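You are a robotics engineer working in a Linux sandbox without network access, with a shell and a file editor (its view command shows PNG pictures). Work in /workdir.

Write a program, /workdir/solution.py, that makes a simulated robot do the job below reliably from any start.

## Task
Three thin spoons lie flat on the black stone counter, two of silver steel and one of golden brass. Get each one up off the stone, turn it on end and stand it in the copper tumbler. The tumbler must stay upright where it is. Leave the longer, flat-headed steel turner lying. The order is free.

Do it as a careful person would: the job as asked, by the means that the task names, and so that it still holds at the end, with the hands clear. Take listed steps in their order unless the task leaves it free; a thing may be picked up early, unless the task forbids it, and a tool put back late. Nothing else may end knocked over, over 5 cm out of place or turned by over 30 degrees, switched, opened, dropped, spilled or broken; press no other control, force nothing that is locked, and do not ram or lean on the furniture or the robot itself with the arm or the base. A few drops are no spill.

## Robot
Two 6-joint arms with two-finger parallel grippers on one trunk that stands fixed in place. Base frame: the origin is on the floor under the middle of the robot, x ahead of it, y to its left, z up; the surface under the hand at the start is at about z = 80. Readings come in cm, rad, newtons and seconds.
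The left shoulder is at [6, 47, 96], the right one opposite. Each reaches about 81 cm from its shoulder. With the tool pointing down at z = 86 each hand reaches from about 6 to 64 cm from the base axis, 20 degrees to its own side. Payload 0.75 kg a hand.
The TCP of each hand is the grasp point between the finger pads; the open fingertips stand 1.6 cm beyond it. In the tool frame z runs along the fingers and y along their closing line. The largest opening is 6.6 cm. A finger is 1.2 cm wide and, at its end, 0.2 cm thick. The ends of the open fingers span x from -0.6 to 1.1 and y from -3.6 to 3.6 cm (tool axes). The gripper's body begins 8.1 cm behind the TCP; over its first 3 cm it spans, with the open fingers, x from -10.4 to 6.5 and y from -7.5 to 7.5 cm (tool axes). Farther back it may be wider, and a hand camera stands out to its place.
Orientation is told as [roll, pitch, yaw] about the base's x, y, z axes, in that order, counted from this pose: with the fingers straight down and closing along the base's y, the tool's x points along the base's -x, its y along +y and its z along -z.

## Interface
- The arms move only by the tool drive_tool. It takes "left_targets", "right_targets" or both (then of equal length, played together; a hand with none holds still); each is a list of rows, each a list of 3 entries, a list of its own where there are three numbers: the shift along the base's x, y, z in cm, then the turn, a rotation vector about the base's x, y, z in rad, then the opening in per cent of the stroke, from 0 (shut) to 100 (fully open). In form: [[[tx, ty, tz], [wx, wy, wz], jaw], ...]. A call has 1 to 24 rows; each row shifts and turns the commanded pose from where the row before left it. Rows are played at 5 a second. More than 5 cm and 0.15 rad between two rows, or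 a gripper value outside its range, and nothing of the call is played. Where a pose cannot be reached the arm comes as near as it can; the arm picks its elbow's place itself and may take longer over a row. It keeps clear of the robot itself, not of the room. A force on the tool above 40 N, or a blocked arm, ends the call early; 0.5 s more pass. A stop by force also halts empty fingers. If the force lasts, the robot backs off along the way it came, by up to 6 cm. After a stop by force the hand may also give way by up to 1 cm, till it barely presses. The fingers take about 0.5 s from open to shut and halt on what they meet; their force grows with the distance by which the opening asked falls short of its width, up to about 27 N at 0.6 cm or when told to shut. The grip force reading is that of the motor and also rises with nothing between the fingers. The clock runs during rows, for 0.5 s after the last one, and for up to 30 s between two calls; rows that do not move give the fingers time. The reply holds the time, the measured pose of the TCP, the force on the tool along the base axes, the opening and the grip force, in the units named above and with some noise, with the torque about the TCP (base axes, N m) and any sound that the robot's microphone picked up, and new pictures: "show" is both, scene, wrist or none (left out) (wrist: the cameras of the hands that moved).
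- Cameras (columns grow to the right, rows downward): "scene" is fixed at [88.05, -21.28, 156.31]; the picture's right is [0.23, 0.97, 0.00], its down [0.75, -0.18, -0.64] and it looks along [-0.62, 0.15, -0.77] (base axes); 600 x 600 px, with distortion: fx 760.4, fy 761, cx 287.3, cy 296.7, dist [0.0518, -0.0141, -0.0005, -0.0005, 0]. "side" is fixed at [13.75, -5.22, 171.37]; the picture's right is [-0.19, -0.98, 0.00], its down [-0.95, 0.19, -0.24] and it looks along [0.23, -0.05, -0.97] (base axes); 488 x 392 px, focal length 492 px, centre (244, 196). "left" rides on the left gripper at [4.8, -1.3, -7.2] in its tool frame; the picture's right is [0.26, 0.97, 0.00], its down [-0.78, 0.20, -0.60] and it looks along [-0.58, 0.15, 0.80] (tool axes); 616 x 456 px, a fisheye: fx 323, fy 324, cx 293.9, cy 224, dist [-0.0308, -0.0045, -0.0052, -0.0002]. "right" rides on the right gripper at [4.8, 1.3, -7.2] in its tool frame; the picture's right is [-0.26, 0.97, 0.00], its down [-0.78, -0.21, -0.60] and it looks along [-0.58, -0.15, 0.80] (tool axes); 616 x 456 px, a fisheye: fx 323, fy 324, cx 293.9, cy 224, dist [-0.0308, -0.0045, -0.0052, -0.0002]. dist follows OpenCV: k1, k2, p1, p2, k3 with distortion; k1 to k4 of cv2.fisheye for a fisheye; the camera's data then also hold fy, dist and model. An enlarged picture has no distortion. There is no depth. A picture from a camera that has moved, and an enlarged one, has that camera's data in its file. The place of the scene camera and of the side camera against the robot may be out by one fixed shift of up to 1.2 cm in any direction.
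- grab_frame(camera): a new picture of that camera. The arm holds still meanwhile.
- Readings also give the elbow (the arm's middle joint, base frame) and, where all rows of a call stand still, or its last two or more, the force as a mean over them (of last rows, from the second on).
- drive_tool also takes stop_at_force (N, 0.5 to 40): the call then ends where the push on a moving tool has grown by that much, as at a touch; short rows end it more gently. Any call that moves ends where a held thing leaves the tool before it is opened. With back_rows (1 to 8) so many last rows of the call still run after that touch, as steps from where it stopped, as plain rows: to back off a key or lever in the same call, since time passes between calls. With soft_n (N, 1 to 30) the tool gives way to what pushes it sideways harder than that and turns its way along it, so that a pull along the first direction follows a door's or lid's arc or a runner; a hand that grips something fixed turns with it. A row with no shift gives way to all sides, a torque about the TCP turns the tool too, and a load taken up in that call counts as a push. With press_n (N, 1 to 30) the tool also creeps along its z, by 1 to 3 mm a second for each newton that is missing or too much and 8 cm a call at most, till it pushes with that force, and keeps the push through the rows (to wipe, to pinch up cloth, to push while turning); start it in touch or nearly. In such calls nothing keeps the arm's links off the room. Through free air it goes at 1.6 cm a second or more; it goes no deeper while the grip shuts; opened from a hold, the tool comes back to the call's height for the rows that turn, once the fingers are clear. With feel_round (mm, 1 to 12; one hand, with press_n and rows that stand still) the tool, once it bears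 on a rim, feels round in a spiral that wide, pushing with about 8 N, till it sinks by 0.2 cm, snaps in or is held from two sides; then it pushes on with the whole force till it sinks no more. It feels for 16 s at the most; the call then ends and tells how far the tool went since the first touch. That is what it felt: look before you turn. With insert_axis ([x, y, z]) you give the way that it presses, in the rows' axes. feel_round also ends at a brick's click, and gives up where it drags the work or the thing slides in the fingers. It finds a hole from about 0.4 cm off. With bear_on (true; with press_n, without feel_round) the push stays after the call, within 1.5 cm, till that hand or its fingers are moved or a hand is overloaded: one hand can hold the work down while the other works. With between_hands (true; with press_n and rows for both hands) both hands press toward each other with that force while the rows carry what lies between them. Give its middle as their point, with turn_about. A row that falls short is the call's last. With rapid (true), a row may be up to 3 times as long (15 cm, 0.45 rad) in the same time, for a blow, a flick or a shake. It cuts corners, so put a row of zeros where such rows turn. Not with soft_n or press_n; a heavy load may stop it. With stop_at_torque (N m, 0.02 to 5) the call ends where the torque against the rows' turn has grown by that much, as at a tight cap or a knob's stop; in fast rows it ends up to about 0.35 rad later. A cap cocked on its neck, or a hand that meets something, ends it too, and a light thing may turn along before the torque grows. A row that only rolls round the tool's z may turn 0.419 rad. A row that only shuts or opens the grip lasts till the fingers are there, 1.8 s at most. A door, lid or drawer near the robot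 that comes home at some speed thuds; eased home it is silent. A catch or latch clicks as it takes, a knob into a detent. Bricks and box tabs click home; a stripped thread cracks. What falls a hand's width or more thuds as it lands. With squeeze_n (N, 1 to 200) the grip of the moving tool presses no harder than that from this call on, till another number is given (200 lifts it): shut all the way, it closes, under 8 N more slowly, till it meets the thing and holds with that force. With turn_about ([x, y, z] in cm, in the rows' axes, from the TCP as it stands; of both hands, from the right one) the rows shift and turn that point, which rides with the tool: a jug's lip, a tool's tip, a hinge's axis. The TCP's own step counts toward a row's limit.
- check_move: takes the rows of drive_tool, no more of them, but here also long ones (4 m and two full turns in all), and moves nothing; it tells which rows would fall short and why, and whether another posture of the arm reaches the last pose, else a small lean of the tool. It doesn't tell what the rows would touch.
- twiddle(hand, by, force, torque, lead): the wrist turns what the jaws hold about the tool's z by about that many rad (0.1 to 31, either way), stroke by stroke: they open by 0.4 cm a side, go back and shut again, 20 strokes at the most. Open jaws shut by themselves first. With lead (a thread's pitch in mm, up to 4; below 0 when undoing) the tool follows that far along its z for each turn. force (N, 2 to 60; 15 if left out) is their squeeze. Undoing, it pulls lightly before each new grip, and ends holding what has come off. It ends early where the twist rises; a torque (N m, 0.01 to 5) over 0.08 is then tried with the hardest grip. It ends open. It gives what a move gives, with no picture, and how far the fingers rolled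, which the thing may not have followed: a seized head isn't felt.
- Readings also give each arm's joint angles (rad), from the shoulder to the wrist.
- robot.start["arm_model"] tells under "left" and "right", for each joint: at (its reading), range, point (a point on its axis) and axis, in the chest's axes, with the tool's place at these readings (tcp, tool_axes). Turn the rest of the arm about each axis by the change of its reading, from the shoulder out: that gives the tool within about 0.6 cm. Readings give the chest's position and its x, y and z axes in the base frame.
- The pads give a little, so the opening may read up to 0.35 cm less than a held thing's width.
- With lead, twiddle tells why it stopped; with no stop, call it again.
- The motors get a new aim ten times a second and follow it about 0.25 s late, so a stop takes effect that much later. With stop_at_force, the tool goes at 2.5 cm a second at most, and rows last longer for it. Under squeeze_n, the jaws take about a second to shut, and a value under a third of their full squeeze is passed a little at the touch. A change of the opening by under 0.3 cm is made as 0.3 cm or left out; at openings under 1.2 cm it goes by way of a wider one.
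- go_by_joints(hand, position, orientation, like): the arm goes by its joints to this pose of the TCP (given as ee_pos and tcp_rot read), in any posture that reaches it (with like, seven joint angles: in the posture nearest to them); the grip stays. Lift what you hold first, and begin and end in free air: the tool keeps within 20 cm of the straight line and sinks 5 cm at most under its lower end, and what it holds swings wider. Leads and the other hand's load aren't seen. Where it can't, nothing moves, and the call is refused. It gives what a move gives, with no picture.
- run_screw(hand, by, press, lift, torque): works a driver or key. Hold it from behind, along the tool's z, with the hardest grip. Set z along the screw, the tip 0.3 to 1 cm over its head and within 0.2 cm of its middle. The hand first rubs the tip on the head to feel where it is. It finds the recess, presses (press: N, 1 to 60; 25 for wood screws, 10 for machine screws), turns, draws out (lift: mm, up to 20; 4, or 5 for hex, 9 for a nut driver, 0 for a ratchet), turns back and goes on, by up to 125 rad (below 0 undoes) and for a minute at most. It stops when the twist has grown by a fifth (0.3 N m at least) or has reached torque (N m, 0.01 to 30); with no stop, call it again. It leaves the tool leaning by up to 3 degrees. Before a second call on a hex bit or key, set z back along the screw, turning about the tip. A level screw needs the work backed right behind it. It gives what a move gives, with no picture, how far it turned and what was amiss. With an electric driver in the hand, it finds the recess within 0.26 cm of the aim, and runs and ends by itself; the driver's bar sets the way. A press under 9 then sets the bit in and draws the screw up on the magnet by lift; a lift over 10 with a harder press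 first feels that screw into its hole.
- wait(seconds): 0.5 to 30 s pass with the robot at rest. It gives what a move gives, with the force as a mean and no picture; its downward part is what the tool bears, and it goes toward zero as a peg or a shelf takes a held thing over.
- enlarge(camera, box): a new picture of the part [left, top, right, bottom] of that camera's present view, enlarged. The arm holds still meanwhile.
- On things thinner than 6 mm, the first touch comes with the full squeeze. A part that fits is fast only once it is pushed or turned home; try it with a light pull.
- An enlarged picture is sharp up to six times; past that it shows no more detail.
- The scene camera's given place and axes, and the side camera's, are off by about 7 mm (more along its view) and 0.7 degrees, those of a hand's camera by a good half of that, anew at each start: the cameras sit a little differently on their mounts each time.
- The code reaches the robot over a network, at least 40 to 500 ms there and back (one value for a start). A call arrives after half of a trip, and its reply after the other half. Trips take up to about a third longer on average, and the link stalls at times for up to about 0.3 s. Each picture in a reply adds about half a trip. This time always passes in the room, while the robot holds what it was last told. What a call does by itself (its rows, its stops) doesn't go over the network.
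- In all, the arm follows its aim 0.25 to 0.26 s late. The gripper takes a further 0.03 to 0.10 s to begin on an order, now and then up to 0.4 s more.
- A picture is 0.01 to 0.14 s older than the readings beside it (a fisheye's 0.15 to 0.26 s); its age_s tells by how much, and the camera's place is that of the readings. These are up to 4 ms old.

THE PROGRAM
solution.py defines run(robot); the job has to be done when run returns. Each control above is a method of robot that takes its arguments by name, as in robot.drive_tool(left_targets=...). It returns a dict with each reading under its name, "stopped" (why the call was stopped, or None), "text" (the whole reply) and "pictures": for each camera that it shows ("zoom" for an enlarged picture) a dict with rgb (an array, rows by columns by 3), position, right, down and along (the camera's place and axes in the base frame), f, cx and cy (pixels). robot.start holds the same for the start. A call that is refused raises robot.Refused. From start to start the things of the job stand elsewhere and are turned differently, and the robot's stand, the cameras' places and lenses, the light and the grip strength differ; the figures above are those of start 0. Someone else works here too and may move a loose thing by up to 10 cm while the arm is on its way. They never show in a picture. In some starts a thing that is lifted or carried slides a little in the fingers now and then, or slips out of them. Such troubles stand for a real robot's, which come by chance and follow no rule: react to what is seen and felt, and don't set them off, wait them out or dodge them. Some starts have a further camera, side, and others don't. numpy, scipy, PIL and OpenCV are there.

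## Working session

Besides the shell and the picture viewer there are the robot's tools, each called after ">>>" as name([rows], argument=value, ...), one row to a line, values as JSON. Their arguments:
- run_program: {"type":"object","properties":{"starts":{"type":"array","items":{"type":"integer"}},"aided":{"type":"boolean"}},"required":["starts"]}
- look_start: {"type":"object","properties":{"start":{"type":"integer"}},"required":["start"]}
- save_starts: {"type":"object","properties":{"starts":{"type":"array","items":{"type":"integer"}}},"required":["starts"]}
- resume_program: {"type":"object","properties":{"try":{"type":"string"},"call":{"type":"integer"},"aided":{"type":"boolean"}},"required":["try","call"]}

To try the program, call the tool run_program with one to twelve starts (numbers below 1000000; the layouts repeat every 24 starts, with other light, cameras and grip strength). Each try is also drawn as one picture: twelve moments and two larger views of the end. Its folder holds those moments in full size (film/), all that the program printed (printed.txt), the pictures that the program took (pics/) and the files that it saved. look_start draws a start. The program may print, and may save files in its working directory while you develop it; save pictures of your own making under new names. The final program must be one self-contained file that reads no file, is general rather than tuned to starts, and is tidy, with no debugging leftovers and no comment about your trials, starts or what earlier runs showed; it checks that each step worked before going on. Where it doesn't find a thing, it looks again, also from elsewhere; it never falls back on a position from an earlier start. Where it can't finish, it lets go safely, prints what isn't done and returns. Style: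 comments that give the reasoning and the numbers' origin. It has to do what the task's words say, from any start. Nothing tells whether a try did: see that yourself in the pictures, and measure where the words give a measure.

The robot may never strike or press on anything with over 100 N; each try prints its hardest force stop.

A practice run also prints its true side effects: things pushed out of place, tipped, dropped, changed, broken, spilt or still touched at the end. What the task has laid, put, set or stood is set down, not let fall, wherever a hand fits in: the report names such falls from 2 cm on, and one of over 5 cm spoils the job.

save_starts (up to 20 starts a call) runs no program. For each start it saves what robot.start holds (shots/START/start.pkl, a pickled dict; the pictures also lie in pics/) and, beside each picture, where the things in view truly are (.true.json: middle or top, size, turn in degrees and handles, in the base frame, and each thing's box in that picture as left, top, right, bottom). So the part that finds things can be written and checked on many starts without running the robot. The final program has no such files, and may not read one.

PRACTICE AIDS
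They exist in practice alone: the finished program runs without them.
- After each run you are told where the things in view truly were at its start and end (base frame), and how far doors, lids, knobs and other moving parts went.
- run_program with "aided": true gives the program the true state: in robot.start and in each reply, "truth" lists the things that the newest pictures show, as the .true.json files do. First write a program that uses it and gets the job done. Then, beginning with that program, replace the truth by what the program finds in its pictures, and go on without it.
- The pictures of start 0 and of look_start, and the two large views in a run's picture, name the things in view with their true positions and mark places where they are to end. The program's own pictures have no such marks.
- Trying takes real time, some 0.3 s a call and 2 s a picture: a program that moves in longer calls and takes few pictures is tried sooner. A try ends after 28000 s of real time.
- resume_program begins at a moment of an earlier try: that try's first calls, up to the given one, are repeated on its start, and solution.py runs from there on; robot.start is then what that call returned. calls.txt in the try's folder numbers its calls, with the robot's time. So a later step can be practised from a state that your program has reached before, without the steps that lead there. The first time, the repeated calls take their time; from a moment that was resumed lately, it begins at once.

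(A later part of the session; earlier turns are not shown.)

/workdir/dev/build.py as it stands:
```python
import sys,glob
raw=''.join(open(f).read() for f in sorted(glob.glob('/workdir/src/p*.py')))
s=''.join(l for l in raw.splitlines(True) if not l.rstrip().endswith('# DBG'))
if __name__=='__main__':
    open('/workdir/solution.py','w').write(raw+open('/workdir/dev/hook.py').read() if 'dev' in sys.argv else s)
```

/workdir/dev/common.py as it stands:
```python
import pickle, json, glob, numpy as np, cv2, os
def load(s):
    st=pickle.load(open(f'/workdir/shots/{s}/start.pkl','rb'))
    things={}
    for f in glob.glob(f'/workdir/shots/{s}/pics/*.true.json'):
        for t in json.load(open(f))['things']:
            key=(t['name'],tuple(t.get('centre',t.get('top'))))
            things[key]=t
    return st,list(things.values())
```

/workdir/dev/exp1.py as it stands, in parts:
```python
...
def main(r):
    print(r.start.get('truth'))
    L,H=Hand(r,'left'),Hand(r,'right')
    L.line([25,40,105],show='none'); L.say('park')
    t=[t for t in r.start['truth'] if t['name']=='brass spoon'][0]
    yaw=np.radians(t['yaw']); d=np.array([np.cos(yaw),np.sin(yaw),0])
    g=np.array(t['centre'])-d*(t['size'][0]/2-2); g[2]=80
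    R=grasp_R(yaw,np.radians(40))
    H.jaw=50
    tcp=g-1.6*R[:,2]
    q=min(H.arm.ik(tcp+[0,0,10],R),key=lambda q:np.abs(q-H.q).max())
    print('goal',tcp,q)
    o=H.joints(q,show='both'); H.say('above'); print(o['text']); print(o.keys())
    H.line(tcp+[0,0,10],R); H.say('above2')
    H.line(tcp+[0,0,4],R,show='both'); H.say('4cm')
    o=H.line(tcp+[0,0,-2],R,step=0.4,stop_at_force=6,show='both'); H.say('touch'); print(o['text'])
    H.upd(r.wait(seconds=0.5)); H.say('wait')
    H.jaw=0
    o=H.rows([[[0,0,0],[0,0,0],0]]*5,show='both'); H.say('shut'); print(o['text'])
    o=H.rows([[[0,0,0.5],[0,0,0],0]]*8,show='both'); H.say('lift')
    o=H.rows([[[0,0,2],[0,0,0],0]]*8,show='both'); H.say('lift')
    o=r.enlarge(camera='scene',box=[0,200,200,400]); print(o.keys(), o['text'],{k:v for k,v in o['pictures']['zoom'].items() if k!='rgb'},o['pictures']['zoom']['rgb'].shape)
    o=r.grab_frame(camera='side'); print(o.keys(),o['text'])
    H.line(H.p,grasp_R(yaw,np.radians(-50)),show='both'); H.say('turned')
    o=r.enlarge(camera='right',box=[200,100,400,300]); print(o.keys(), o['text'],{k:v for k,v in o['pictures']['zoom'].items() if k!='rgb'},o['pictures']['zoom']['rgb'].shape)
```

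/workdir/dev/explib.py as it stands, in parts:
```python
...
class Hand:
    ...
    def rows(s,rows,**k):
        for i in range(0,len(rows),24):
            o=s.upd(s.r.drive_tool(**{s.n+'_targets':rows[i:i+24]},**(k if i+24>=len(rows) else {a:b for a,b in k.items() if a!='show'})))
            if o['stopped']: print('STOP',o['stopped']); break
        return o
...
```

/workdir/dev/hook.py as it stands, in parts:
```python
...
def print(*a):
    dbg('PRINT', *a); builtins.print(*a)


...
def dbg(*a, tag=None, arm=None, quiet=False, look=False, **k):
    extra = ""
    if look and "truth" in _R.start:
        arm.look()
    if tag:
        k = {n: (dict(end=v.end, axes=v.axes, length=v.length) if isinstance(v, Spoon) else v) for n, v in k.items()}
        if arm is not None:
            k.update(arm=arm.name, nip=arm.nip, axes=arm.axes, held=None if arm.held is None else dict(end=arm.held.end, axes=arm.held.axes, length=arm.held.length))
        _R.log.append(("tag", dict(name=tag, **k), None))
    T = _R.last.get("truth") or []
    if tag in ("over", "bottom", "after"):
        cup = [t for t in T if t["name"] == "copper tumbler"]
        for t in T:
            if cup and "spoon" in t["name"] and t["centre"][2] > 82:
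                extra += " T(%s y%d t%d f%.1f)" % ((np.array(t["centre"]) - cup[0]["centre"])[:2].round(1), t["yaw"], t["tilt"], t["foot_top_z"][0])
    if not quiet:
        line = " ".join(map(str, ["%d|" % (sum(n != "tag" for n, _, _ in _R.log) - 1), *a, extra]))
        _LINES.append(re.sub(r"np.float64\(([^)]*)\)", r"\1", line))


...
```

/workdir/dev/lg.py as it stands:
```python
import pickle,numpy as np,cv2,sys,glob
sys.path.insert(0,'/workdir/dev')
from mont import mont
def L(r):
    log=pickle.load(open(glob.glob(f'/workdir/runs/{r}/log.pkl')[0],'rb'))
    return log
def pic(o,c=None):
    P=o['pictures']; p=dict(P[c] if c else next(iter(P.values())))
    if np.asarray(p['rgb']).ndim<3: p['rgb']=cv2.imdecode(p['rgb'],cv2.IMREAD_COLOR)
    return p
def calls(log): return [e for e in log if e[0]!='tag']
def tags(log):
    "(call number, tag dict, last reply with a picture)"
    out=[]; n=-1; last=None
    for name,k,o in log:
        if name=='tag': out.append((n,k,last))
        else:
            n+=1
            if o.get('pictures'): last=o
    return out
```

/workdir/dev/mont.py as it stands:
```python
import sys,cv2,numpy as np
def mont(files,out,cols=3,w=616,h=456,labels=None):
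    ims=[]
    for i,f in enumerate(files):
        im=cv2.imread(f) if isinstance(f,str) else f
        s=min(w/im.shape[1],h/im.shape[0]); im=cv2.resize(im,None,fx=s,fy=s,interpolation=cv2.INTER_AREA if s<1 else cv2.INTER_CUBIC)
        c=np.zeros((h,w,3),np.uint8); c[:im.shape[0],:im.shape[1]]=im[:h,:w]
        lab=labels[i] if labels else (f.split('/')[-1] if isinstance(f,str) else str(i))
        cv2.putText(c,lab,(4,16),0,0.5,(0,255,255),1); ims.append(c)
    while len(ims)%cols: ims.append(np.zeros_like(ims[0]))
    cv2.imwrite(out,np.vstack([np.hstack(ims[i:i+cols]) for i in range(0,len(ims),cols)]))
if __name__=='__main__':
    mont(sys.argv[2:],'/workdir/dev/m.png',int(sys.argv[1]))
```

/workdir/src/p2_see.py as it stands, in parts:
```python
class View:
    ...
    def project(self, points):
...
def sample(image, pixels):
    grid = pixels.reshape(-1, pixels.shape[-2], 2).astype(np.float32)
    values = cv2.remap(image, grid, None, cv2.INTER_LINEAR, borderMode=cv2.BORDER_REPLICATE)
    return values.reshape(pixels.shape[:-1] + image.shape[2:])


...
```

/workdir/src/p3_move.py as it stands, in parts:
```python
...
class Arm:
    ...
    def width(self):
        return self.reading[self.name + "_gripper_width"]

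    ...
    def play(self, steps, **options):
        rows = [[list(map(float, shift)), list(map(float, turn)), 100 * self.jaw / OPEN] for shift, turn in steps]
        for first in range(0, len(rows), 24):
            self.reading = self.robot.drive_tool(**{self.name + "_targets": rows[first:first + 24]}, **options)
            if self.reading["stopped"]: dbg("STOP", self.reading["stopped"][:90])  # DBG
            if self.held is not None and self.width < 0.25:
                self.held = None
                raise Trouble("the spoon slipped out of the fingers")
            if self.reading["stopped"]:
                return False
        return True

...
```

```bash
cd /workdir && cat > /tmp/a.py <<'EOF'
import sys; sys.path.insert(0,'/workdir/dev')
from lg import *
np.set_printoptions(precision=2,suppress=True,linewidth=200)
def show(run,a,b,text=False):
    C=calls(L(run))
    for i in range(a,b+1):
        n,k,o=C[i]
        if n!='drive_tool': continue
        h='left' if 'left_targets' in k else 'right'; rows=k[h+'_targets']
        print(i,h[0],len(rows),'sum',np.sum([r[0] for r in rows],0),'jaw',round(rows[-1][2]),k.get('press_n'),'t',o['time'],'p',np.array(o[h+'_ee_pos']),'F',o[h+'_force'],'w',o[h+'_gripper_width'])
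        if text and 'press_n' in k: print('    ',o['text'][:400].replace('\n',' | '))
if __name__=='__main__':
    show(sys.argv[1],int(sys.argv[2]),int(sys.argv[3]),len(sys.argv)>4)
EOF
cp /tmp/a.py dev/show.py; python3 dev/show.py 008_start1 76 85 t; python3 dev/show.py 008_start1 237 249;  python3 dev/show.py 008_start1 326 338; python3 dev/show.py 008_start16 75 84
```

```text
77 l 6 sum [-5.36 -1.07 -2.66] jaw 52 None t 156.6 p [45.29 24.75 84.26] F [21.8, -9.3, -4.1] w 3.44
78 l 2 sum [ 0.2  -0.37 -0.31] jaw 52 None t 157.7 p [45.47 24.34 83.95] F [21.2, -9.5, -5.0] w 3.44
80 l 10 sum [0. 0. 0.] jaw 52 6 t 160.9 p [45.91 24.08 82.82] F [4.3, -1.7, 5.8] w 3.44
     time: 160.9 | left_ee_pos: [45.91, 24.08, 82.82] | left_tcp_rot: [0.01, -0.305, 2.984] | left_force: [4.3, -1.7, 5.8] | left_mean force: [11.39, -5.31, 1.03] | left_torque: [0.21, 0.35, -0.03] | left_gripper_width: 3.44 | left_finger_force: 0.0 | left_joint angles: [0.475, 0.726, 0.0, 1.279, 0.106, 1.424, -2.852] | left_elbow: [27.71, 35.81, 114.5] | right_ee_pos: [26.68, -47.44, 112.14] | right_tcp_rot: [-0.021, 0.042
82 l 5 sum [0. 0. 0.] jaw 30 8 t 163.3 p [45.92 24.1  82.11] F [2.8, -0.8, 16.5] w 2.07
     time: 163.3 | left_ee_pos: [45.92, 24.1, 82.11] | left_tcp_rot: [0.012, -0.302, 2.986] | left_force: [2.8, -0.8, 16.5] | left_mean force: [3.39, -1.2, 9.83] | left_torque: [0.42, 0.37, -0.03] | left_gripper_width: 2.07 | left_finger_force: 1.0 | left_joint angles: [0.476, 0.735, 0.0, 1.288, 0.106, 1.401, -2.852] | left_elbow: [27.79, 35.79, 114.28] | right_ee_pos: [26.67, -47.43, 112.14] | right_tcp_rot: [-0.021, 0.042
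83 l 6 sum [0. 0. 0.] jaw 0 8 t 165.4 p [45.97 24.1  82.08] F [-0.5, 2.2, 14.1] w 0.0
     time: 165.4 | left_ee_pos: [45.97, 24.1, 82.08] | left_tcp_rot: [0.012, -0.298, 2.988] | left_force: [-0.5, 2.2, 14.1] | left_mean force: [-4.58, 3.55, 12.41] | left_torque: [0.17, 0.3, -0.03] | left_gripper_width: 0.0 | left_finger_force: 25.7 | left_joint angles: [0.475, 0.735, 0.0, 1.288, 0.105, 1.4, -2.852] | left_elbow: [27.79, 35.79, 114.28] | right_ee_pos: [26.67, -47.43, 112.15] | right_tcp_rot: [-0.021, 0.042,
84 l 3 sum [0. 0. 0.] jaw 52 None t 167.0 p [45.84 23.7  82.08] F [-2.2, 0.5, 12.6] w 3.37
85 l 6 sum [0.  0.  5.7] jaw 52 None t 168.9 p [45.16 24.18 84.84] F [0.7, -1.4, -7.9] w 3.4
237 l 6 sum [-5.53 -1.14 -3.52] jaw 52 None t 489.9 p [44.35 21.19 83.79] F [21.2, -11.4, -3.5] w 3.4
238 l 3 sum [ 0.18 -0.48  1.96] jaw 52 None t 491.3 p [44.48 20.58 85.63] F [17.3, -9.8, -4.7] w 3.4
239 l 3 sum [ 0.05  0.13 -1.68] jaw 52 None t 492.7 p [44.58 20.45 85.01] F [12.5, -7.2, 1.1] w 3.4
241 l 3 sum [-0.06  0.04 -1.35] jaw 52 None t 494.4 p [44.62 20.44 84.61] F [-3.8, 2.6, 4.9] w 3.4
243 l 10 sum [0. 0. 0.] jaw 52 6 t 497.6 p [44.72 20.41 81.83] F [2.3, -1.5, 10.1] w 3.42
245 l 5 sum [0. 0. 0.] jaw 30 8 t 500.0 p [44.79 20.73 81.83] F [-3.6, 4.0, 14.6] w 2.06
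246 l 6 sum [0. 0. 0.] jaw 0 8 t 502.5 p [44.89 20.88 81.82] F [-4.8, 6.0, 12.3] w 0.78
248 l 5 sum [0.  0.  3.7] jaw 0 None t 504.7 p [44.09 20.96 82.65] F [-0.8, 0.3, -9.8] w 0.78
249 l 4 sum [ 0.8  -0.08  2.87] jaw 0 None t 506.2 p [44.96 20.56 85.51] F [1.7, -1.6, -8.6] w 0.78
326 l 5 sum [-4.36 -0.99 -3.2 ] jaw 52 None t 668.7 p [43.43 17.17 83.66] F [19.7, -12.8, -3.8] w 3.4
327 l 3 sum [ 0.29 -0.46  2.06] jaw 52 None t 670.1 p [43.66 16.71 85.32] F [-0.9, 2.1, -8.0] w 3.4
328 l 3 sum [ 0.06 -0.   -1.4 ] jaw 52 None t 671.4 p [43.83 16.57 84.64] F [16.3, -11.9, -2.8] w 3.4
330 l 3 sum [-0.18 -0.15 -1.17] jaw 52 None t 673.2 p [43.8  16.42 84.47] F [3.0, -1.2, 2.6] w 3.4
332 l 10 sum [0. 0. 0.] jaw 52 6 t 676.4 p [43.99 16.25 82.06] F [3.5, -2.4, 5.9] w 3.4
334 l 5 sum [0. 0. 0.] jaw 30 8 t 678.7 p [44.   16.22 81.71] F [3.7, 0.0, 16.7] w 2.04
335 l 6 sum [0. 0. 0.] jaw 0 8 t 680.9 p [44.06 16.42 81.7 ] F [-10.2, 9.8, 13.5] w 0.78
337 l 5 sum [0.  0.  3.7] jaw 0 None t 683.0 p [43.29 16.75 82.28] F [0.3, 1.2, -8.5] w 0.78
338 l 4 sum [ 0.77 -0.33  3.12] jaw 0 None t 684.6 p [44.15 16.11 85.45] F [10.4, -8.4, -5.2] w 0.78
76 l 6 sum [-5.3  -2.25 -2.82] jaw 52 None t 147.1 p [49.35 20.74 83.86] F [22.4, -11.3, -4.0] w 3.39
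77 l 2 sum [ 0.35 -0.55  0.06] jaw 52 None t 148.2 p [49.6  20.02 83.87] F [22.2, -11.9, -3.0] w 3.39
79 l 10 sum [0. 0. 0.] jaw 52 6 t 151.2 p [49.98 19.84 82.79] F [4.2, -2.2, 3.7] w 3.39
81 l 5 sum [0. 0. 0.] jaw 30 8 t 153.4 p [50.05 19.72 82.17] F [6.7, -1.2, 17.3] w 2.06
82 l 6 sum [0. 0. 0.] jaw 0 8 t 155.6 p [50.2  19.69 82.23] F [6.5, -3.5, 11.8] w 0.0
83 l 3 sum [0. 0. 0.] jaw 52 None t 157.1 p [50.21 19.66 82.13] F [5.8, -3.4, 10.1] w 3.39
84 l 6 sum [0.  0.  5.7] jaw 52 None t 159.0 p [49.5  20.05 84.68] F [0.6, -0.2, -8.4] w 3.39
```

```bash
cd /workdir && cat > dev/tr.py <<'EOF'
import sys,re; sys.path.insert(0,'/workdir/dev')
from lg import *
def trace(run):
    "print how the true spoons moved, by call"
    C=calls(L(run)); prev={}
    out=[]
    known=[]
    for i,(n,k,o) in enumerate(C):
        for t in o.get('truth') or []:
            if not o.get('pictures') or 'spoon' not in t['name'] and t['name'] not in('copper tumbler','steel turner'): continue
            if 'spoon' in t['name'] and t['centre'][2]>80.6: continue
            key=(t['name'],tuple(t['centre']),t['yaw'])
            if not any(key[0]==q[0] and np.abs(np.subtract(key[1],q[1])).max()<0.35 and abs((key[2]-q[2]+180)%360-180)<4 for q in known):
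                known.append(key); out.append('%d %s %s y%d t%d'%(i,t['name'].replace('steel spoon','S').replace('brass spoon','B'),t['centre'],t['yaw'],t['tilt']))
    return out
if __name__=='__main__':
    for r in sys.argv[1:]:
        print('==',r); print('; '.join(trace(r))); print('   ',[l.strip()[:60] for l in open(f'/workdir/runs/{r}/dbg.txt') if 'PRINT' in l])
EOF
python3 dev/tr.py 008_start16 008_start22 008_start14 008_start9 008_start17 008_start21 008_start1
```

```text
== 008_start16
0 S [53.0, 28.6, 80.2] y158 t0; 0 B [47.3, -24.6, 80.2] y-34 t0; 0 S [57.2, 17.5, 80.2] y-176 t0; 0 copper tumbler [57.0, 2.3, 84.9] y-59 t0; 0 steel turner [70.0, -10.2, 80.1] y-90 t0; 10 S [60.6, 22.2, 80.2] y-174 t0; 37 S [46.0, 19.3, 80.2] y-162 t0; 59 S [46.2, 18.8, 80.2] y-163 t0; 88 S [45.7, 19.8, 80.2] y-155 t0; 122 S [50.3, 31.7, 80.2] y-141 t0; 146 S [49.5, 32.5, 80.2] y-139 t0; 210 B [41.5, -12.1, 80.2] y-62 t0; 232 B [40.9, -12.7, 80.5] y-63 t4
    ['10| PRINT Trying again: the spoon is no longer under the han', '60| PRINT Trying again: the spoon slipped out of the fingers', '82| PRINT Trying again: the fingers shut on nothing', '94| PRINT Trying again: the spoon is no longer under the han', '140| PRINT Trying again: the fingers shut on nothing']
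== 008_start22
0 S [42.5, 34.7, 80.2] y13 t0; 0 B [40.5, -31.2, 80.2] y39 t0; 0 S [62.5, 26.2, 80.2] y69 t0; 0 copper tumbler [39.5, 2.3, 84.9] y-39 t0; 0 steel turner [74.3, -10.0, 80.1] y-90 t0; 44 S [53.7, 27.8, 80.2] y61 t0; 58 S [52.4, 36.4, 80.2] y59 t0; 125 B [40.3, -30.5, 80.4] y39 t1; 166 S [42.5, 35.2, 80.2] y13 t0
    ['15| PRINT Trying again: the spoon is no longer under the han', '58| PRINT Trying again: the spoon is no longer under the han']
== 008_start14
0 S [40.9, 16.2, 80.2] y-29 t0; 0 B [30.9, -32.3, 80.2] y-147 t0; 0 S [60.0, 11.5, 80.2] y128 t0; 0 copper tumbler [28.9, 3.5, 84.9] y-121 t0; 16 steel turner [65.0, -10.8, 80.1] y-90 t0; 21 S [40.9, 15.8, 80.3] y-28 t0; 65 S [54.4, 21.4, 80.2] y59 t0; 87 S [54.9, 21.1, 80.3] y60 t1; 137 B [38.6, -25.3, 80.2] y-101 t0
    ['114| PRINT Trying again: the spoon is no longer under the ha']
== 008_start9
0 S [35.1, 14.8, 80.2] y137 t0; 0 B [53.3, -30.6, 80.2] y49 t0; 0 S [50.8, 18.2, 80.2] y-105 t0; 0 copper tumbler [32.3, -17.8, 84.9] y103 t0; 13 steel turner [69.7, -20.0, 80.1] y-90 t0; 21 B [53.8, -30.8, 80.3] y50 t1; 73 S [34.4, 15.3, 80.2] y137 t0; 141 S [37.6, 12.4, 80.2] y83 t0; 161 S [38.2, 12.5, 80.3] y83 t0; 168 S [37.7, 2.3, 80.2] y93 t0; 186 S [38.4, 2.5, 80.3] y92 t0
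    ['49| PRINT Trying again: the spoon is no longer under the han', '68| PRINT Trying again: the spoon slipped out of the fingers', '165| PRINT Trying again: the spoon slipped out of the finger']
== 008_start17
0 S [31.3, 30.8, 80.2] y163 t0; 0 B [42.8, -21.8, 80.2] y3 t0; 0 S [49.1, 9.2, 80.2] y20 t0; 0 copper tumbler [38.7, -5.7, 84.9] y-29 t0; 0 steel turner [61.5, -10.0, 80.1] y-90 t0; 27 S [49.7, 7.6, 80.2] y-22 t0; 47 S [49.5, 6.4, 80.3] y-22 t1; 142 S [31.2, 30.3, 80.3] y163 t1; 149 S [30.6, 31.1, 80.2] y163 t0; 168 S [30.4, 30.6, 80.4] y163 t1; 181 S [38.5, 27.6, 80.2] y97 t0
    ['115| PRINT Trying again: no spoon where one was seen', '143| PRINT Trying again: the spoon slipped out of the finger']
== 008_start21
0 S [39.8, 32.3, 80.2] y-43 t0; 0 B [44.9, -27.9, 80.2] y113 t0; 0 S [61.7, 16.0, 80.2] y-143 t0; 0 copper tumbler [29.0, -7.5, 84.9] y124 t0; 16 steel turner [65.0, -14.6, 80.1] y-90 t0; 98 S [53.9, 23.5, 80.2] y-117 t0
    ['30| PRINT Trying again: the fingertips came down beside the ']
== 008_start1
0 S [41.0, 25.1, 80.2] y174 t0; 0 B [36.3, -34.9, 80.2] y-139 t0; 0 S [51.8, 2.7, 80.2] y168 t0; 0 copper tumbler [33.5, 2.2, 84.9] y33 t0; 0 steel turner [58.8, -15.0, 80.1] y-90 t0; 25 S [50.1, 4.6, 80.2] y83 t0; 114 S [40.3, 23.2, 80.2] y174 t0; 134 B [36.7, -35.3, 80.3] y-140 t0; 203 S [40.0, 21.2, 80.2] y177 t0; 290 S [39.5, 18.8, 80.2] y178 t0; 315 S [39.4, 16.9, 80.2] y178 t0; 336 S [39.4, 16.3, 80.3] y178 t0
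    ['83| PRINT Trying again: the fingers shut on nothing', '107| PRINT Trying again: the fingers shut on nothing', '172| PRINT Trying again: the fingers shut on nothing', '196| PRINT Trying again: the fingers shut on nothing', '218| PRINT Trying again: the fingertips came down beside the', '254| PRINT Trying again: the tumbler is not under the spoon', '283| PRINT Trying again: the fingers shut on nothing', '308| PRINT Trying again: the fingers shut on nothing']
```

```bash
cd /workdir && cat > dev/pm.py <<'EOF'
"montage of pictures: run:call ..."
import sys; sys.path.insert(0,'/workdir/dev')
from lg import *
ims=[];lab=[]; cache={}
for a in sys.argv[2:]:
    r,c=a.split(':'); r=r if '_' in r else r
    if r not in cache: cache={r:calls(L(r))}
    for c in c.split(','):
        p=pic(cache[r][int(c)][2]); ims.append(np.ascontiguousarray(p['rgb'][...,::-1])); lab.append(f'{r}:{c}')
w=int(sys.argv[1]); k={2:616,3:500,4:400}[w]
mont(ims,'/workdir/dev/m.png',w,k,int(k*456/616),lab)
EOF
python3 dev/pm.py 4 008_start16:7,10,92,94 008_start22:12,15 008_start14:111,114 008_start9:46,49 008_start17:115 008_start1:254 2>&1 | tail -3; grep -E "^(9[0-4]|[0-9]|10)\|" runs/008_start16/dbg.txt | cut -c1-200; grep -B3 "PRINT" runs/008_start{22,14,9,17}/dbg.txt -h | cut -c1-200
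```

```text
    P=o['pictures']; p=dict(P[c] if c else next(iter(P.values())))
                                           ~~~~^^^^^^^^^^^^^^^^^^
StopIteration
4| survey [58.5  2.7 89.8] [([55.0, 30.0], 157, 15.55), ([59.0, 18.0], -176, 15.55), ([50.0, -24.0], -34, 17.55)] 
4| PLAN left 10.05 3.14 15 (array([50., 16.]), -120) 
7| sight [(1.0, 1.0, [-2.6, -0.8, -0.5], 15.55), (1.0, 1.0, [-6.8, 10.3, -1.1], 15.55)] 
10| PRINT Trying again: the spoon is no longer under the hand 
91| sight [(1.0, 1.0, [-1.7, -1.3, 0.4], 15.55), (0.1, 0.66, [-20.8, 15.2, -0.1], 15.55)] 
94| PRINT Trying again: the spoon is no longer under the hand 
8| sight [(0.94, 0.94, [-1.0, 0.2, -0.5], 15.55), (0.09, 0.34, [12.6, 8.2, 0.2], 15.55)] 
11|  near [-0.6  0.3  2.9] 
13|  near [-0.4  0.1  1.4] 
15| PRINT Trying again: the spoon is no longer under the hand 
--
45| PLAN left 2.6 0 20 0 
51| rim [40.3  2.1 90.2] high [40.5  3.4 90.1] low [40.4  3.  90.2] plumb [-3.5  0.5  0.1] 
55| sight [(1.0, 1.0, [-0.1, 0.3, 0.2], 15.55), (0.44, 0.94, [1.7, 3.7, -1.1], 15.55)] 
58| PRINT Trying again: the spoon is no longer under the hand 
--
109| survey [27.5  1.9 88.5] [([31.0, -34.0], -148, 17.55)] 
109| PLAN right 2.6 3.14 0 (array([ 38., -28.]), -100) 
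111| sight [(0.77, 1.0, [-1.1, 1.8, -0.1], 17.55), (0.07, 0.16, [-1.2, -21.3, -0.1], 17.55)] 
114| PRINT Trying again: the spoon is no longer under the hand 
--
42| PLAN left 2.6 3.14 15 (array([38., 12.]), 80) 
44| sight [(1.0, 1.0, [-0.2, -1.1, 0.3], 15.55), (0.1, 0.31, [4.2, 19.1, -0.0], 15.55)] 
47|  near [-0.6  0.7  2.5] 
49| PRINT Trying again: the spoon is no longer under the hand 
--
65|  down [-0.3 -0.  -0.3] z 80.21 
67|  shut w 0.71 z 80.15 
68| STOP stopped in row 5 (left hand): the held thing left the tool; the commanded pose is now the  
68| PRINT Trying again: the spoon slipped out of the fingers 
--
161|  refit [ 2.5 -0.2 -1.5] [-0.909, 0.008, 0.416] [1.0, 0.44, 0.0] w 0.8 
164|  refit [ 2.5 -0.2 -1.4] [-0.927, -0.003, 0.374] [1.0, 0.44, 0.23] w 0.8 
165| STOP stopped in row 9 (right hand): the held thing left the tool; the commanded pose is now the 
165| PRINT Trying again: the spoon slipped out of the fingers 
--
105| PLAN left 2.6 0 10 -10 
112| rim [39.9 -3.7 88.6] high [38.3 -4.3 88.5] low [38.9 -4.1 88.5] plumb [ 1.4 -3.8 -0.1] 
115| sight [(0.32, 1.0, [-0.3, 0.9, 0.7], 15.55), (0.15, 0.84, [-5.4, 2.2, -1.2], 15.55)] 
115| PRINT Trying again: no spoon where one was seen 
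--
141|  shut w 0.78 z 80.31 
142|  refit [ 2.6 -0.1 -1.2] [-0.977, 0.008, 0.212] [1.0, 0.81, 0.36] w 0.78 
143| STOP stopped in row 5 (left hand): the held thing left the tool; the commanded pose is now the  
143| PRINT Trying again: the spoon slipped out of the fingers 
```

```bash
cd /workdir && sed -i 's/p=pic(cache\[r\]\[int(c)\]\[2\]);/c=max(i for i in range(int(c)+1) if cache[r][i][2].get("pictures")); p=pic(cache[r][c][2]);/' dev/pm.py && python3 dev/pm.py 4 008_start16:91,94 008_start22:13,15 008_start14:111,114 008_start9:47,49 008_start17:115 008_start1:254,343,235
```

```text
(no output)
```

View /workdir/dev/m.png

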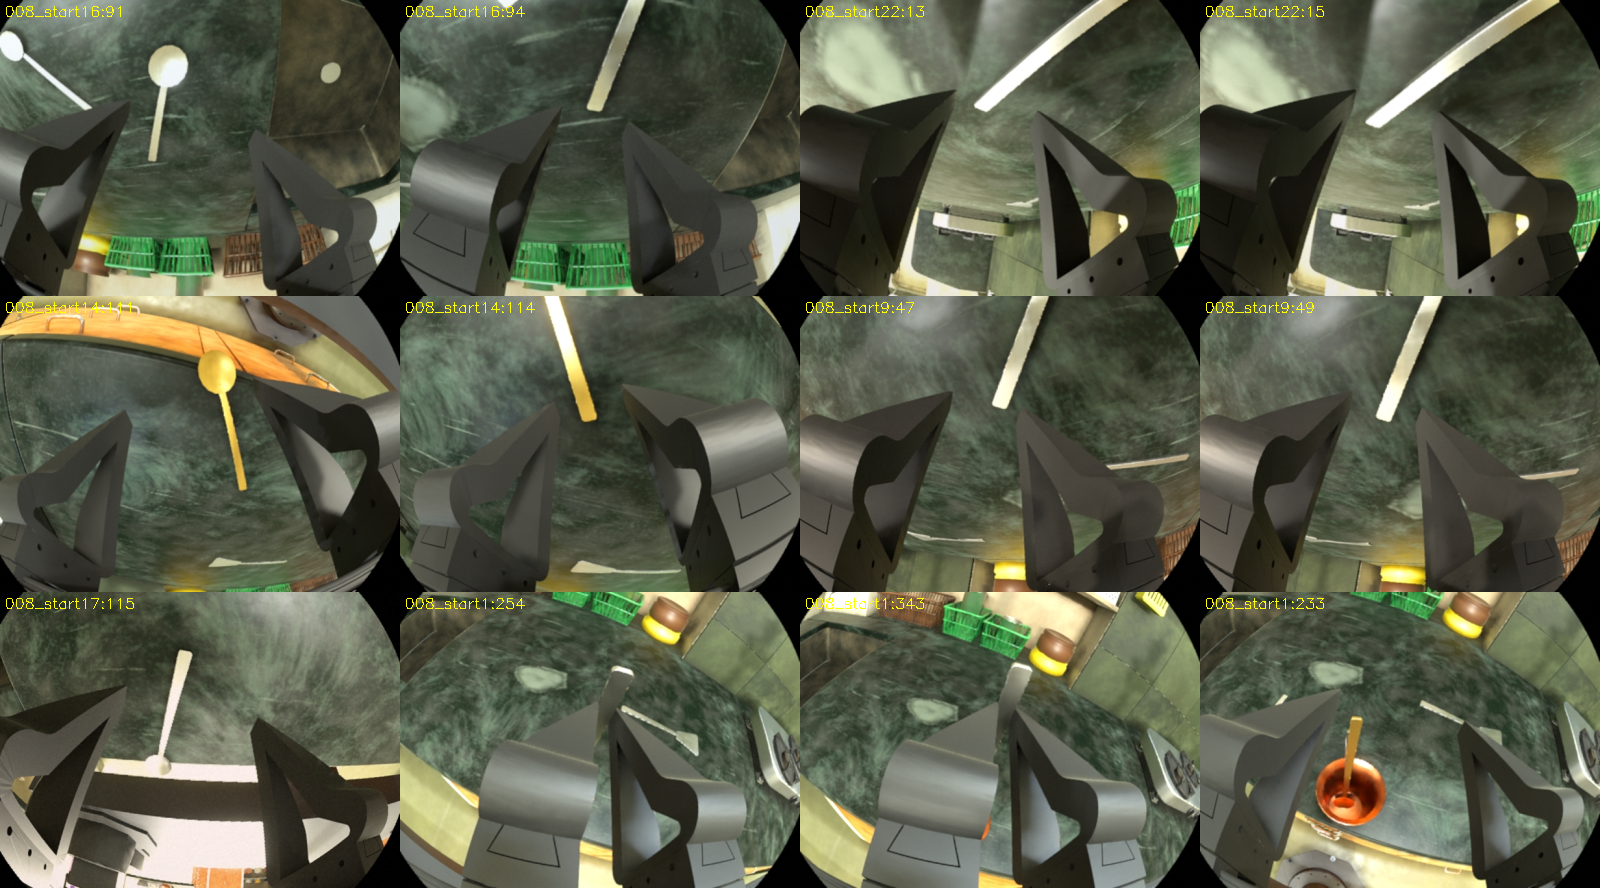

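```bash
cd /workdir && python3 dev/show.py 008_start21 16 32; sed -n 1,14p runs/008_start21/dbg.txt | cut -c1-200; python3 dev/show.py 008_start17 82 87;  python3 dev/show.py 008_start22 162 169; grep -E "over|bottom|PLAN" runs/008_start14/dbg.txt | cut -c1-220; python3 - <<'EOF'
import sys; sys.path.insert(0,'/workdir/dev')
from common import load
import numpy as np
print([(np.round(load(s)[0]['pictures']['scene']['position']).astype(int).tolist(),'side' in load(s)[0]['pictures']) for s in range(0,40,2)])
EOF
```

```text
17 r 4 sum [-0.71  1.7  -3.38] jaw 52 None t 33.4 p [ 47.46 -34.3   86.22] F [-0.4, -0.8, 13.5] w 3.33
18 r 4 sum [-0.27  0.41 -2.27] jaw 52 None t 34.8 p [ 47.83 -33.83  85.87] F [-3.9, -4.3, 32.9] w 3.15
20 r 4 sum [-0.34  0.03 -2.19] jaw 52 None t 36.0 p [ 47.74 -33.71  85.84] F [-8.2, -0.4, -1.2] w 3.39
21 r 4 sum [-0.25 -0.09 -2.16] jaw 52 None t 37.4 p [ 47.89 -33.68  85.82] F [-16.8, -4.0, 19.9] w 3.25
23 r 4 sum [-0.39 -0.12 -2.25] jaw 52 None t 38.6 p [ 47.91 -33.58  85.86] F [-4.0, -0.4, 0.7] w 3.36
24 r 4 sum [-0.41 -0.22 -2.29] jaw 52 None t 40.0 p [ 48.04 -33.54  85.8 ] F [-9.1, -1.8, 21.8] w 3.22
26 r 4 sum [-0.5  -0.31 -2.16] jaw 52 None t 41.4 p [ 47.99 -33.49  85.84] F [-6.5, -0.6, 0.6] w 3.36
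27 r 4 sum [-0.45 -0.36 -2.2 ] jaw 52 None t 42.7 p [ 48.14 -33.46  85.81] F [-14.1, -2.4, 20.8] w 3.29
29 r 10 sum [0. 0. 0.] jaw 52 6 t 45.6 p [ 48.03 -33.48  85.89] F [-8.6, -0.3, 10.6] w 3.39
31 r 24 sum [-20.54 -12.93  22.61] jaw 100 None t 51.1 p [ 27.67 -46.59 106.96] F [2.3, -0.1, -8.2] w 6.58
32 r 2 sum [-0.93 -0.59  0.99] jaw 100 None t 52.2 p [ 26.71 -47.22 108.01] F [2.1, 1.2, -7.3] w 6.58
4| survey [28.4 -7.  89.8] [([62.0, 17.0], -144, 15.55), ([40.0, 33.0], -43, 15.55), ([44.0, -27.0], 112, 17.55)] 
4| PLAN right 2.6 0 20 0 
13| rim [30.6 -8.  90.3] high [ 30.4 -10.3  90. ] low [30.4 -9.5 90.2] plumb [ 5.6 -0.6  0.1] 
16| sight [(1.0, 1.0, [0.1, -1.3, 0.3], 17.55), (0.46, 0.97, [-1.1, 1.3, -0.6], 17.55)] 
19|  near [-0.2 -0.4  4. ] 
20| STOP stopped in row 3 (right hand): the force on the tool passed its limit at 40 N (the reading 
22|  near [-0.1 -0.5  3.9] 
23| STOP stopped in row 3 (right hand): the force on the tool passed its limit at 40 N (the reading 
25|  near [ 0.  -0.7  3.8] 
26| STOP stopped in row 4 (right hand): the force on the tool passed its limit at 40 N (the reading 
28|  near [ 0.  -0.8  3.7] 
30|  down [ 0.1 -0.7  3.5] z 84.29 
30| PRINT Trying again: the fingertips came down beside the mark 
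34| survey [30.6 -8.  90.3] [([62.0, 17.0], -144, 15.55), ([40.0, 33.0], -43, 15.55), ([44.0, -27.0], 112, 17.55)] 
83 r 5 sum [0. 0. 0.] jaw 30 8 t 170.6 p [ 37.47 -21.58  81.83] F [-5.8, -2.7, 21.9] w 2.06
84 r 6 sum [0. 0. 0.] jaw 0 8 t 171.6 p [ 37.47 -21.5   81.87] F [-0.8, -1.2, -0.7] w 1.28
86 r 5 sum [0.  0.  3.7] jaw 0 None t 173.7 p [ 37.04 -21.91  84.49] F [-1.0, -0.3, -11.1] w 0.78
162 l 10 sum [0. 0. 0.] jaw 52 6 t 325.1 p [37.91 33.85 81.85] F [-7.0, -1.2, 22.6] w 3.39
164 l 5 sum [0. 0. 0.] jaw 30 8 t 327.3 p [37.81 34.37 81.83] F [-9.7, 3.1, 29.1] w 2.14
165 l 6 sum [0. 0. 0.] jaw 0 8 t 328.3 p [37.86 34.37 81.85] F [2.7, -0.9, -0.2] w 1.17
167 l 5 sum [0.  0.  3.7] jaw 0 None t 330.4 p [37.36 34.82 84.63] F [0.5, -0.3, -12.2] w 0.78
169 l 24 sum [  0.58 -11.23  10.53] jaw 0 None t 336.2 p [38.39 23.56 95.04] F [-0.7, 2.7, -7.8] w 0.78
4| PLAN left 2.6 0 20 0 
28|  over 0.48 [-0.1 -0.1 -0. ] tip [0.  0.2 2. ] w 0.75  T([-0.1  0.2] y30 t92 f92.2)
34|  bottom [ 0.6  0.2 -9. ]  T([1.7 0.1] y170 t85 f81.3)
42| PLAN left 7.5 3.14 30 (array([54., 20.]), 60) 
66| PLAN left 2.6 0 20 0 
95|  over 0.47 [ 0.1  0.1 -0. ] tip [-0.7  0.   1.8] w 0.75  T([ 2.4 -0.1] y164 t79 f80.4) T([-0.7  0.1] y12 t97 f92.0)
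101|  bottom [-0.3  0.  -9.1]  T([ 2.4 -0.2] y156 t82 f80.3) T([1.6 0.2] y167 t85 f81.1)
109| PLAN right 2.6 3.14 0 (array([ 38., -28.]), -100) 
119| PLAN right 5 3.14 0 (array([ 38., -28.]), -100) 
138| PLAN right 2.6 0 20 0 
164|  over 0.45 [-0.   0.1  0. ] tip [-1.2 -0.3  2.1] w 0.82  T([ 2.4 -0.2] y156 t82 f80.3) T([ 0.  -0.8] y19 t95 f92.0) T([ 1.9 -1.1] y127 t82 f80.1)
166|  over 0.45 [0.  0.1 0. ] tip [-0.9 -0.3  2.3] w 0.82  T([ 2.4 -0.2] y156 t82 f80.3) T([ 0.2 -0.7] y22 t95 f92.3) T([ 1.9 -1.1] y127 t82 f80.1)
173|  bottom [-0.6  0.1 -8.8]  T([ 2.4 -0.1] y159 t80 f80.3) T([ 2.4 -0.5] y-178 t76 f83.1) T([ 1.8 -1. ] y131 t78 f80.0)
[([88, -21, 156], True), ([88, -22, 140], True), ([82, 58, 136], True), ([75, -66, 185], True), ([61, -42, 149], True), ([80, 54, 155], True), ([88, 47, 142], True), ([68, -106, 156], True), ([92, -6, 161], True), ([-1, -38, 162], True), ([4, 39, 157], True), ([76, 43, 161], True), ([82, 17, 154], True), ([-14, 47, 134], True), ([79, -22, 158], True), ([49, -66, 143], True), ([70, -26, 157], True), ([65, -49, 149], True), ([75, -39, 165], True), ([50, 63, 137], True)]
```

```bash
cd /workdir && ls runs/008_start21/film runs/008_start21/pics | head -40 | tr '\n' ' '; python3 - <<'EOF'
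import sys; sys.path.insert(0,'/workdir/dev')
from lg import *
C=calls(L('008_start21'))
ims=[pic(C[0][2],c)['rgb'][...,::-1] for c in C[0][2]['pictures']]+[pic(C[i][2])['rgb'][...,::-1] for i in (16,22)]
import glob
mont([np.ascontiguousarray(i) for i in ims][:6],'dev/m.png',3,530,430)
print(list(C[0][2]['pictures']))
EOF
```

```text
runs/008_start21/film: 00_0s.png 01_19s.png 02_36s.png 03_59s.png 04_79s.png 05_108s.png 06_128s.png 07_161s.png 08_189s.png 09_233s.png 10_267s.png 11_316s.png  runs/008_start21/pics: 000_left.json 000_left.png 000_right.json 000_right.png 000_scene.json 000_scene.png 000_side.json 000_side.png 004_scene.json 004_scene.png 005_side.json 005_side.png 011_right.json 011_right.png 013_right.json 013_right.png 017_right.json 017_right.png 021_right.json 021_right.png 024_right.json 024_right.png 028_right.json 028_right.png 031_right.json ['scene', 'right', 'left', 'side']
```

View /workdir/dev/m.png

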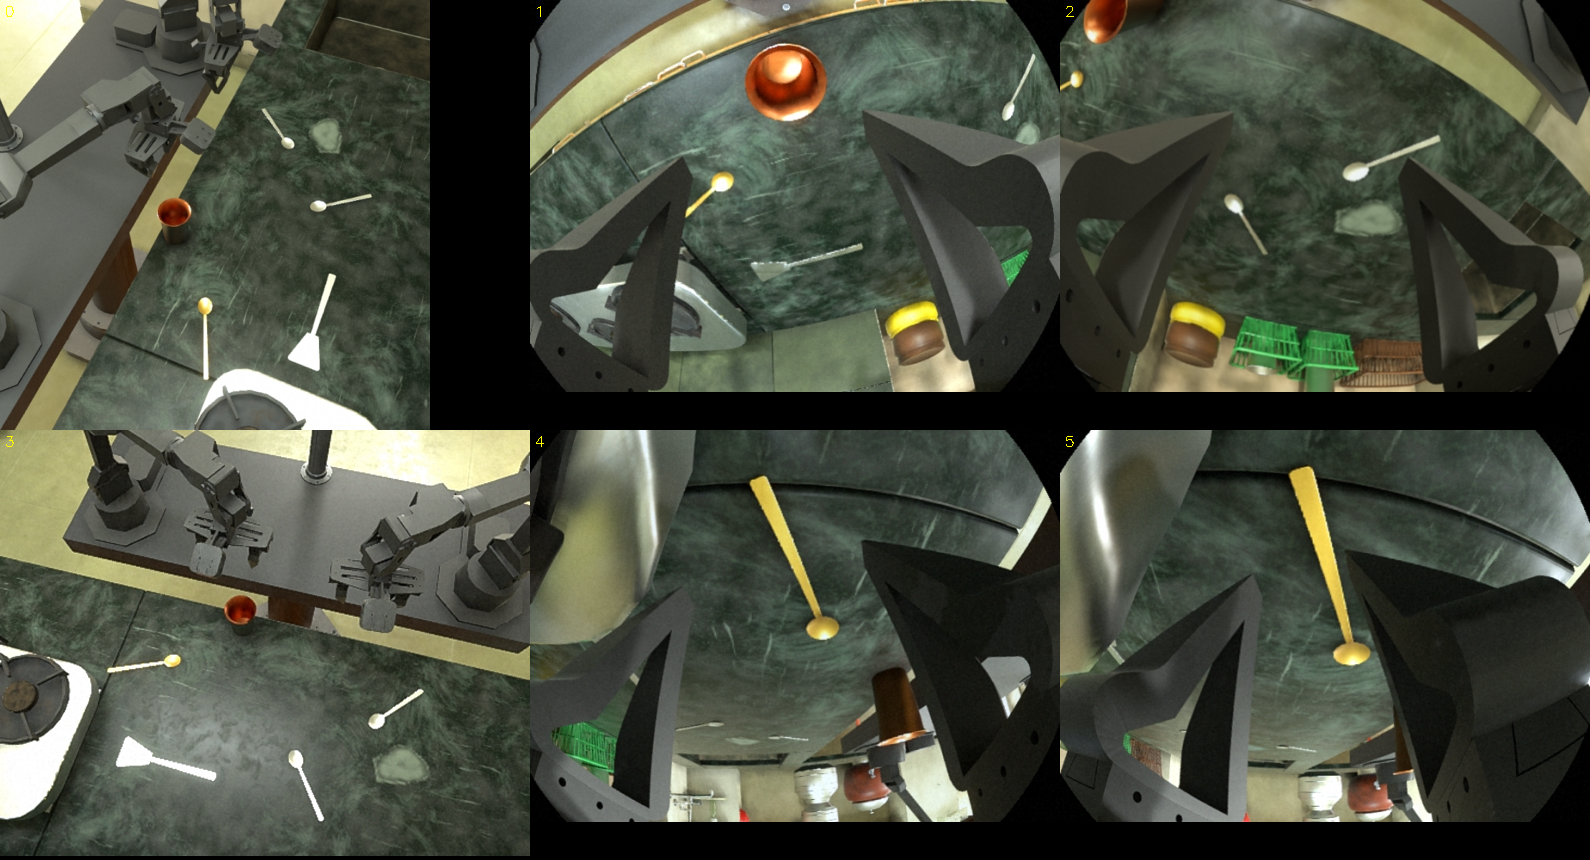

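```bash
cd /workdir && python3 - <<'EOF'
import sys; sys.path.insert(0,'/workdir/dev')
from common import load
import numpy as np
for s in range(24):
    T=load(s)[1]+(load(s+24)[1] if s+24<40 else [])
    d={}
    for t in T:
        if 'spoon' in t['name'] or 'tumbler' in t['name']: continue
        d[t['name'].replace(' drawer','').replace(' side','').replace('steel ','')]=tuple(t.get('centre',t.get('top'))[:2])
    sp=[t for t in load(s)[1] if 'brass' in t['name']]
    print(s,d,[(t['centre'][:2],t['yaw']) for t in sp])
EOF
```

```text
0 {'turner': (65.0, -28.9), 'sink top': (46.6, 5.5)} [([38.5, -31.6], 40.0)]
1 {'turner': (58.8, -15.0), 'sink top': (51.6, 5.5)} [([36.3, -34.9], -139.0)]
2 {'turner': (65.0, -2.1), 'sink top': (46.6, 0.5)} [([37.7, -4.9], 118.0)]
3 {'turner': (65.0, 2.1)} [([47.5, -12.5], 175.0)]
4 {'turner': (65.0, -4.6)} [([49.0, -14.4], 106.0)]
5 {'turner': (65.0, -5.5)} [([32.1, -21.4], -76.0)]
6 {'turner': (65.0, -4.0)} [([46.3, -25.2], 15.0)]
7 {'sink top': (46.6, 5.5), 'turner': (54.4, -15.0)} [([43.7, -22.9], 81.0)]
8 {'turner': (65.0, 0.9), 'sink top': (46.6, 10.5)} [([38.2, -4.4], -115.0)]
9 {} [([53.3, -30.6], 49.0)]
10 {'turner': (70.0, -0.9)} [([58.2, -8.5], -134.0)]
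11 {'turner': (65.0, -0.1), 'sink top': (46.6, 5.5)} [([44.2, -23.2], 79.0)]
12 {'turner': (70.0, -12.1), 'sink top': (51.6, 0.5)} [([49.8, -27.7], 108.0)]
13 {'turner': (70.0, -3.2)} [([54.0, -20.0], 114.0)]
14 {} [([30.9, -32.3], -147.0)]
15 {'turner': (65.0, -2.0)} [([46.9, -18.0], -150.0)]
16 {'turner': (70.0, -10.2)} [([47.3, -24.6], -34.0)]
17 {'turner': (61.5, -10.0)} [([42.8, -21.8], 3.0)]
18 {'turner': (70.0, -18.5)} [([39.2, -30.7], -41.0)]
19 {'turner': (65.0, 7.5), 'sink top': (46.6, 10.5)} [([30.8, -10.1], 141.0)]
20 {'turner': (65.0, -16.2)} [([38.3, -40.3], -68.0)]
21 {} [([44.9, -27.9], 113.0)]
22 {'turner': (74.3, -10.0)} [([40.5, -31.2], 39.0)]
23 {'turner': (70.0, -0.3)} [([37.0, -10.4], 92.0)]
```

```bash
cd /workdir && cat > /tmp/st.py <<'EOF'
import sys; sys.path.insert(0,'/workdir/dev')
from common import load
from build import s as SRC
from mont import mont
exec(SRC)
ims=[];lab=[]
for s in map(int,sys.argv[2:]):
    st,T=load(s)
    for c in ('scene','side','right'):
        if c not in st['pictures']: ims.append(np.zeros((200,200,3),np.uint8)); lab.append(''); continue
        v=View(st['pictures'][c]); 
        x,y=np.meshgrid(np.arange(20,90,.25),np.arange(-10,-80,-.25)); P=np.stack([x,y,0*x+float(sys.argv[1])],-1)
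        px=v.project(P); im=sample(v.rgb,px); H,W=v.red.shape
        im[(px[...,0]<0)|(px[...,1]<0)|(px[...,0]>W)|(px[...,1]>H)]=(40,0,40)
        im=np.ascontiguousarray(im[...,::-1]).astype(np.uint8)
        for k in range(0,280,40):
            im[k,::4]=(0,0,255); im[::4,k]=(0,0,255)
        ims.append(im); lab.append(f'{s} {c}')
mont(ims,'/workdir/dev/m.png',6,260,260,lab)
EOF
python3 /tmp/st.py 88 21 8 3 4 5 19 23 20 9 14
```

```text
(no output)
```

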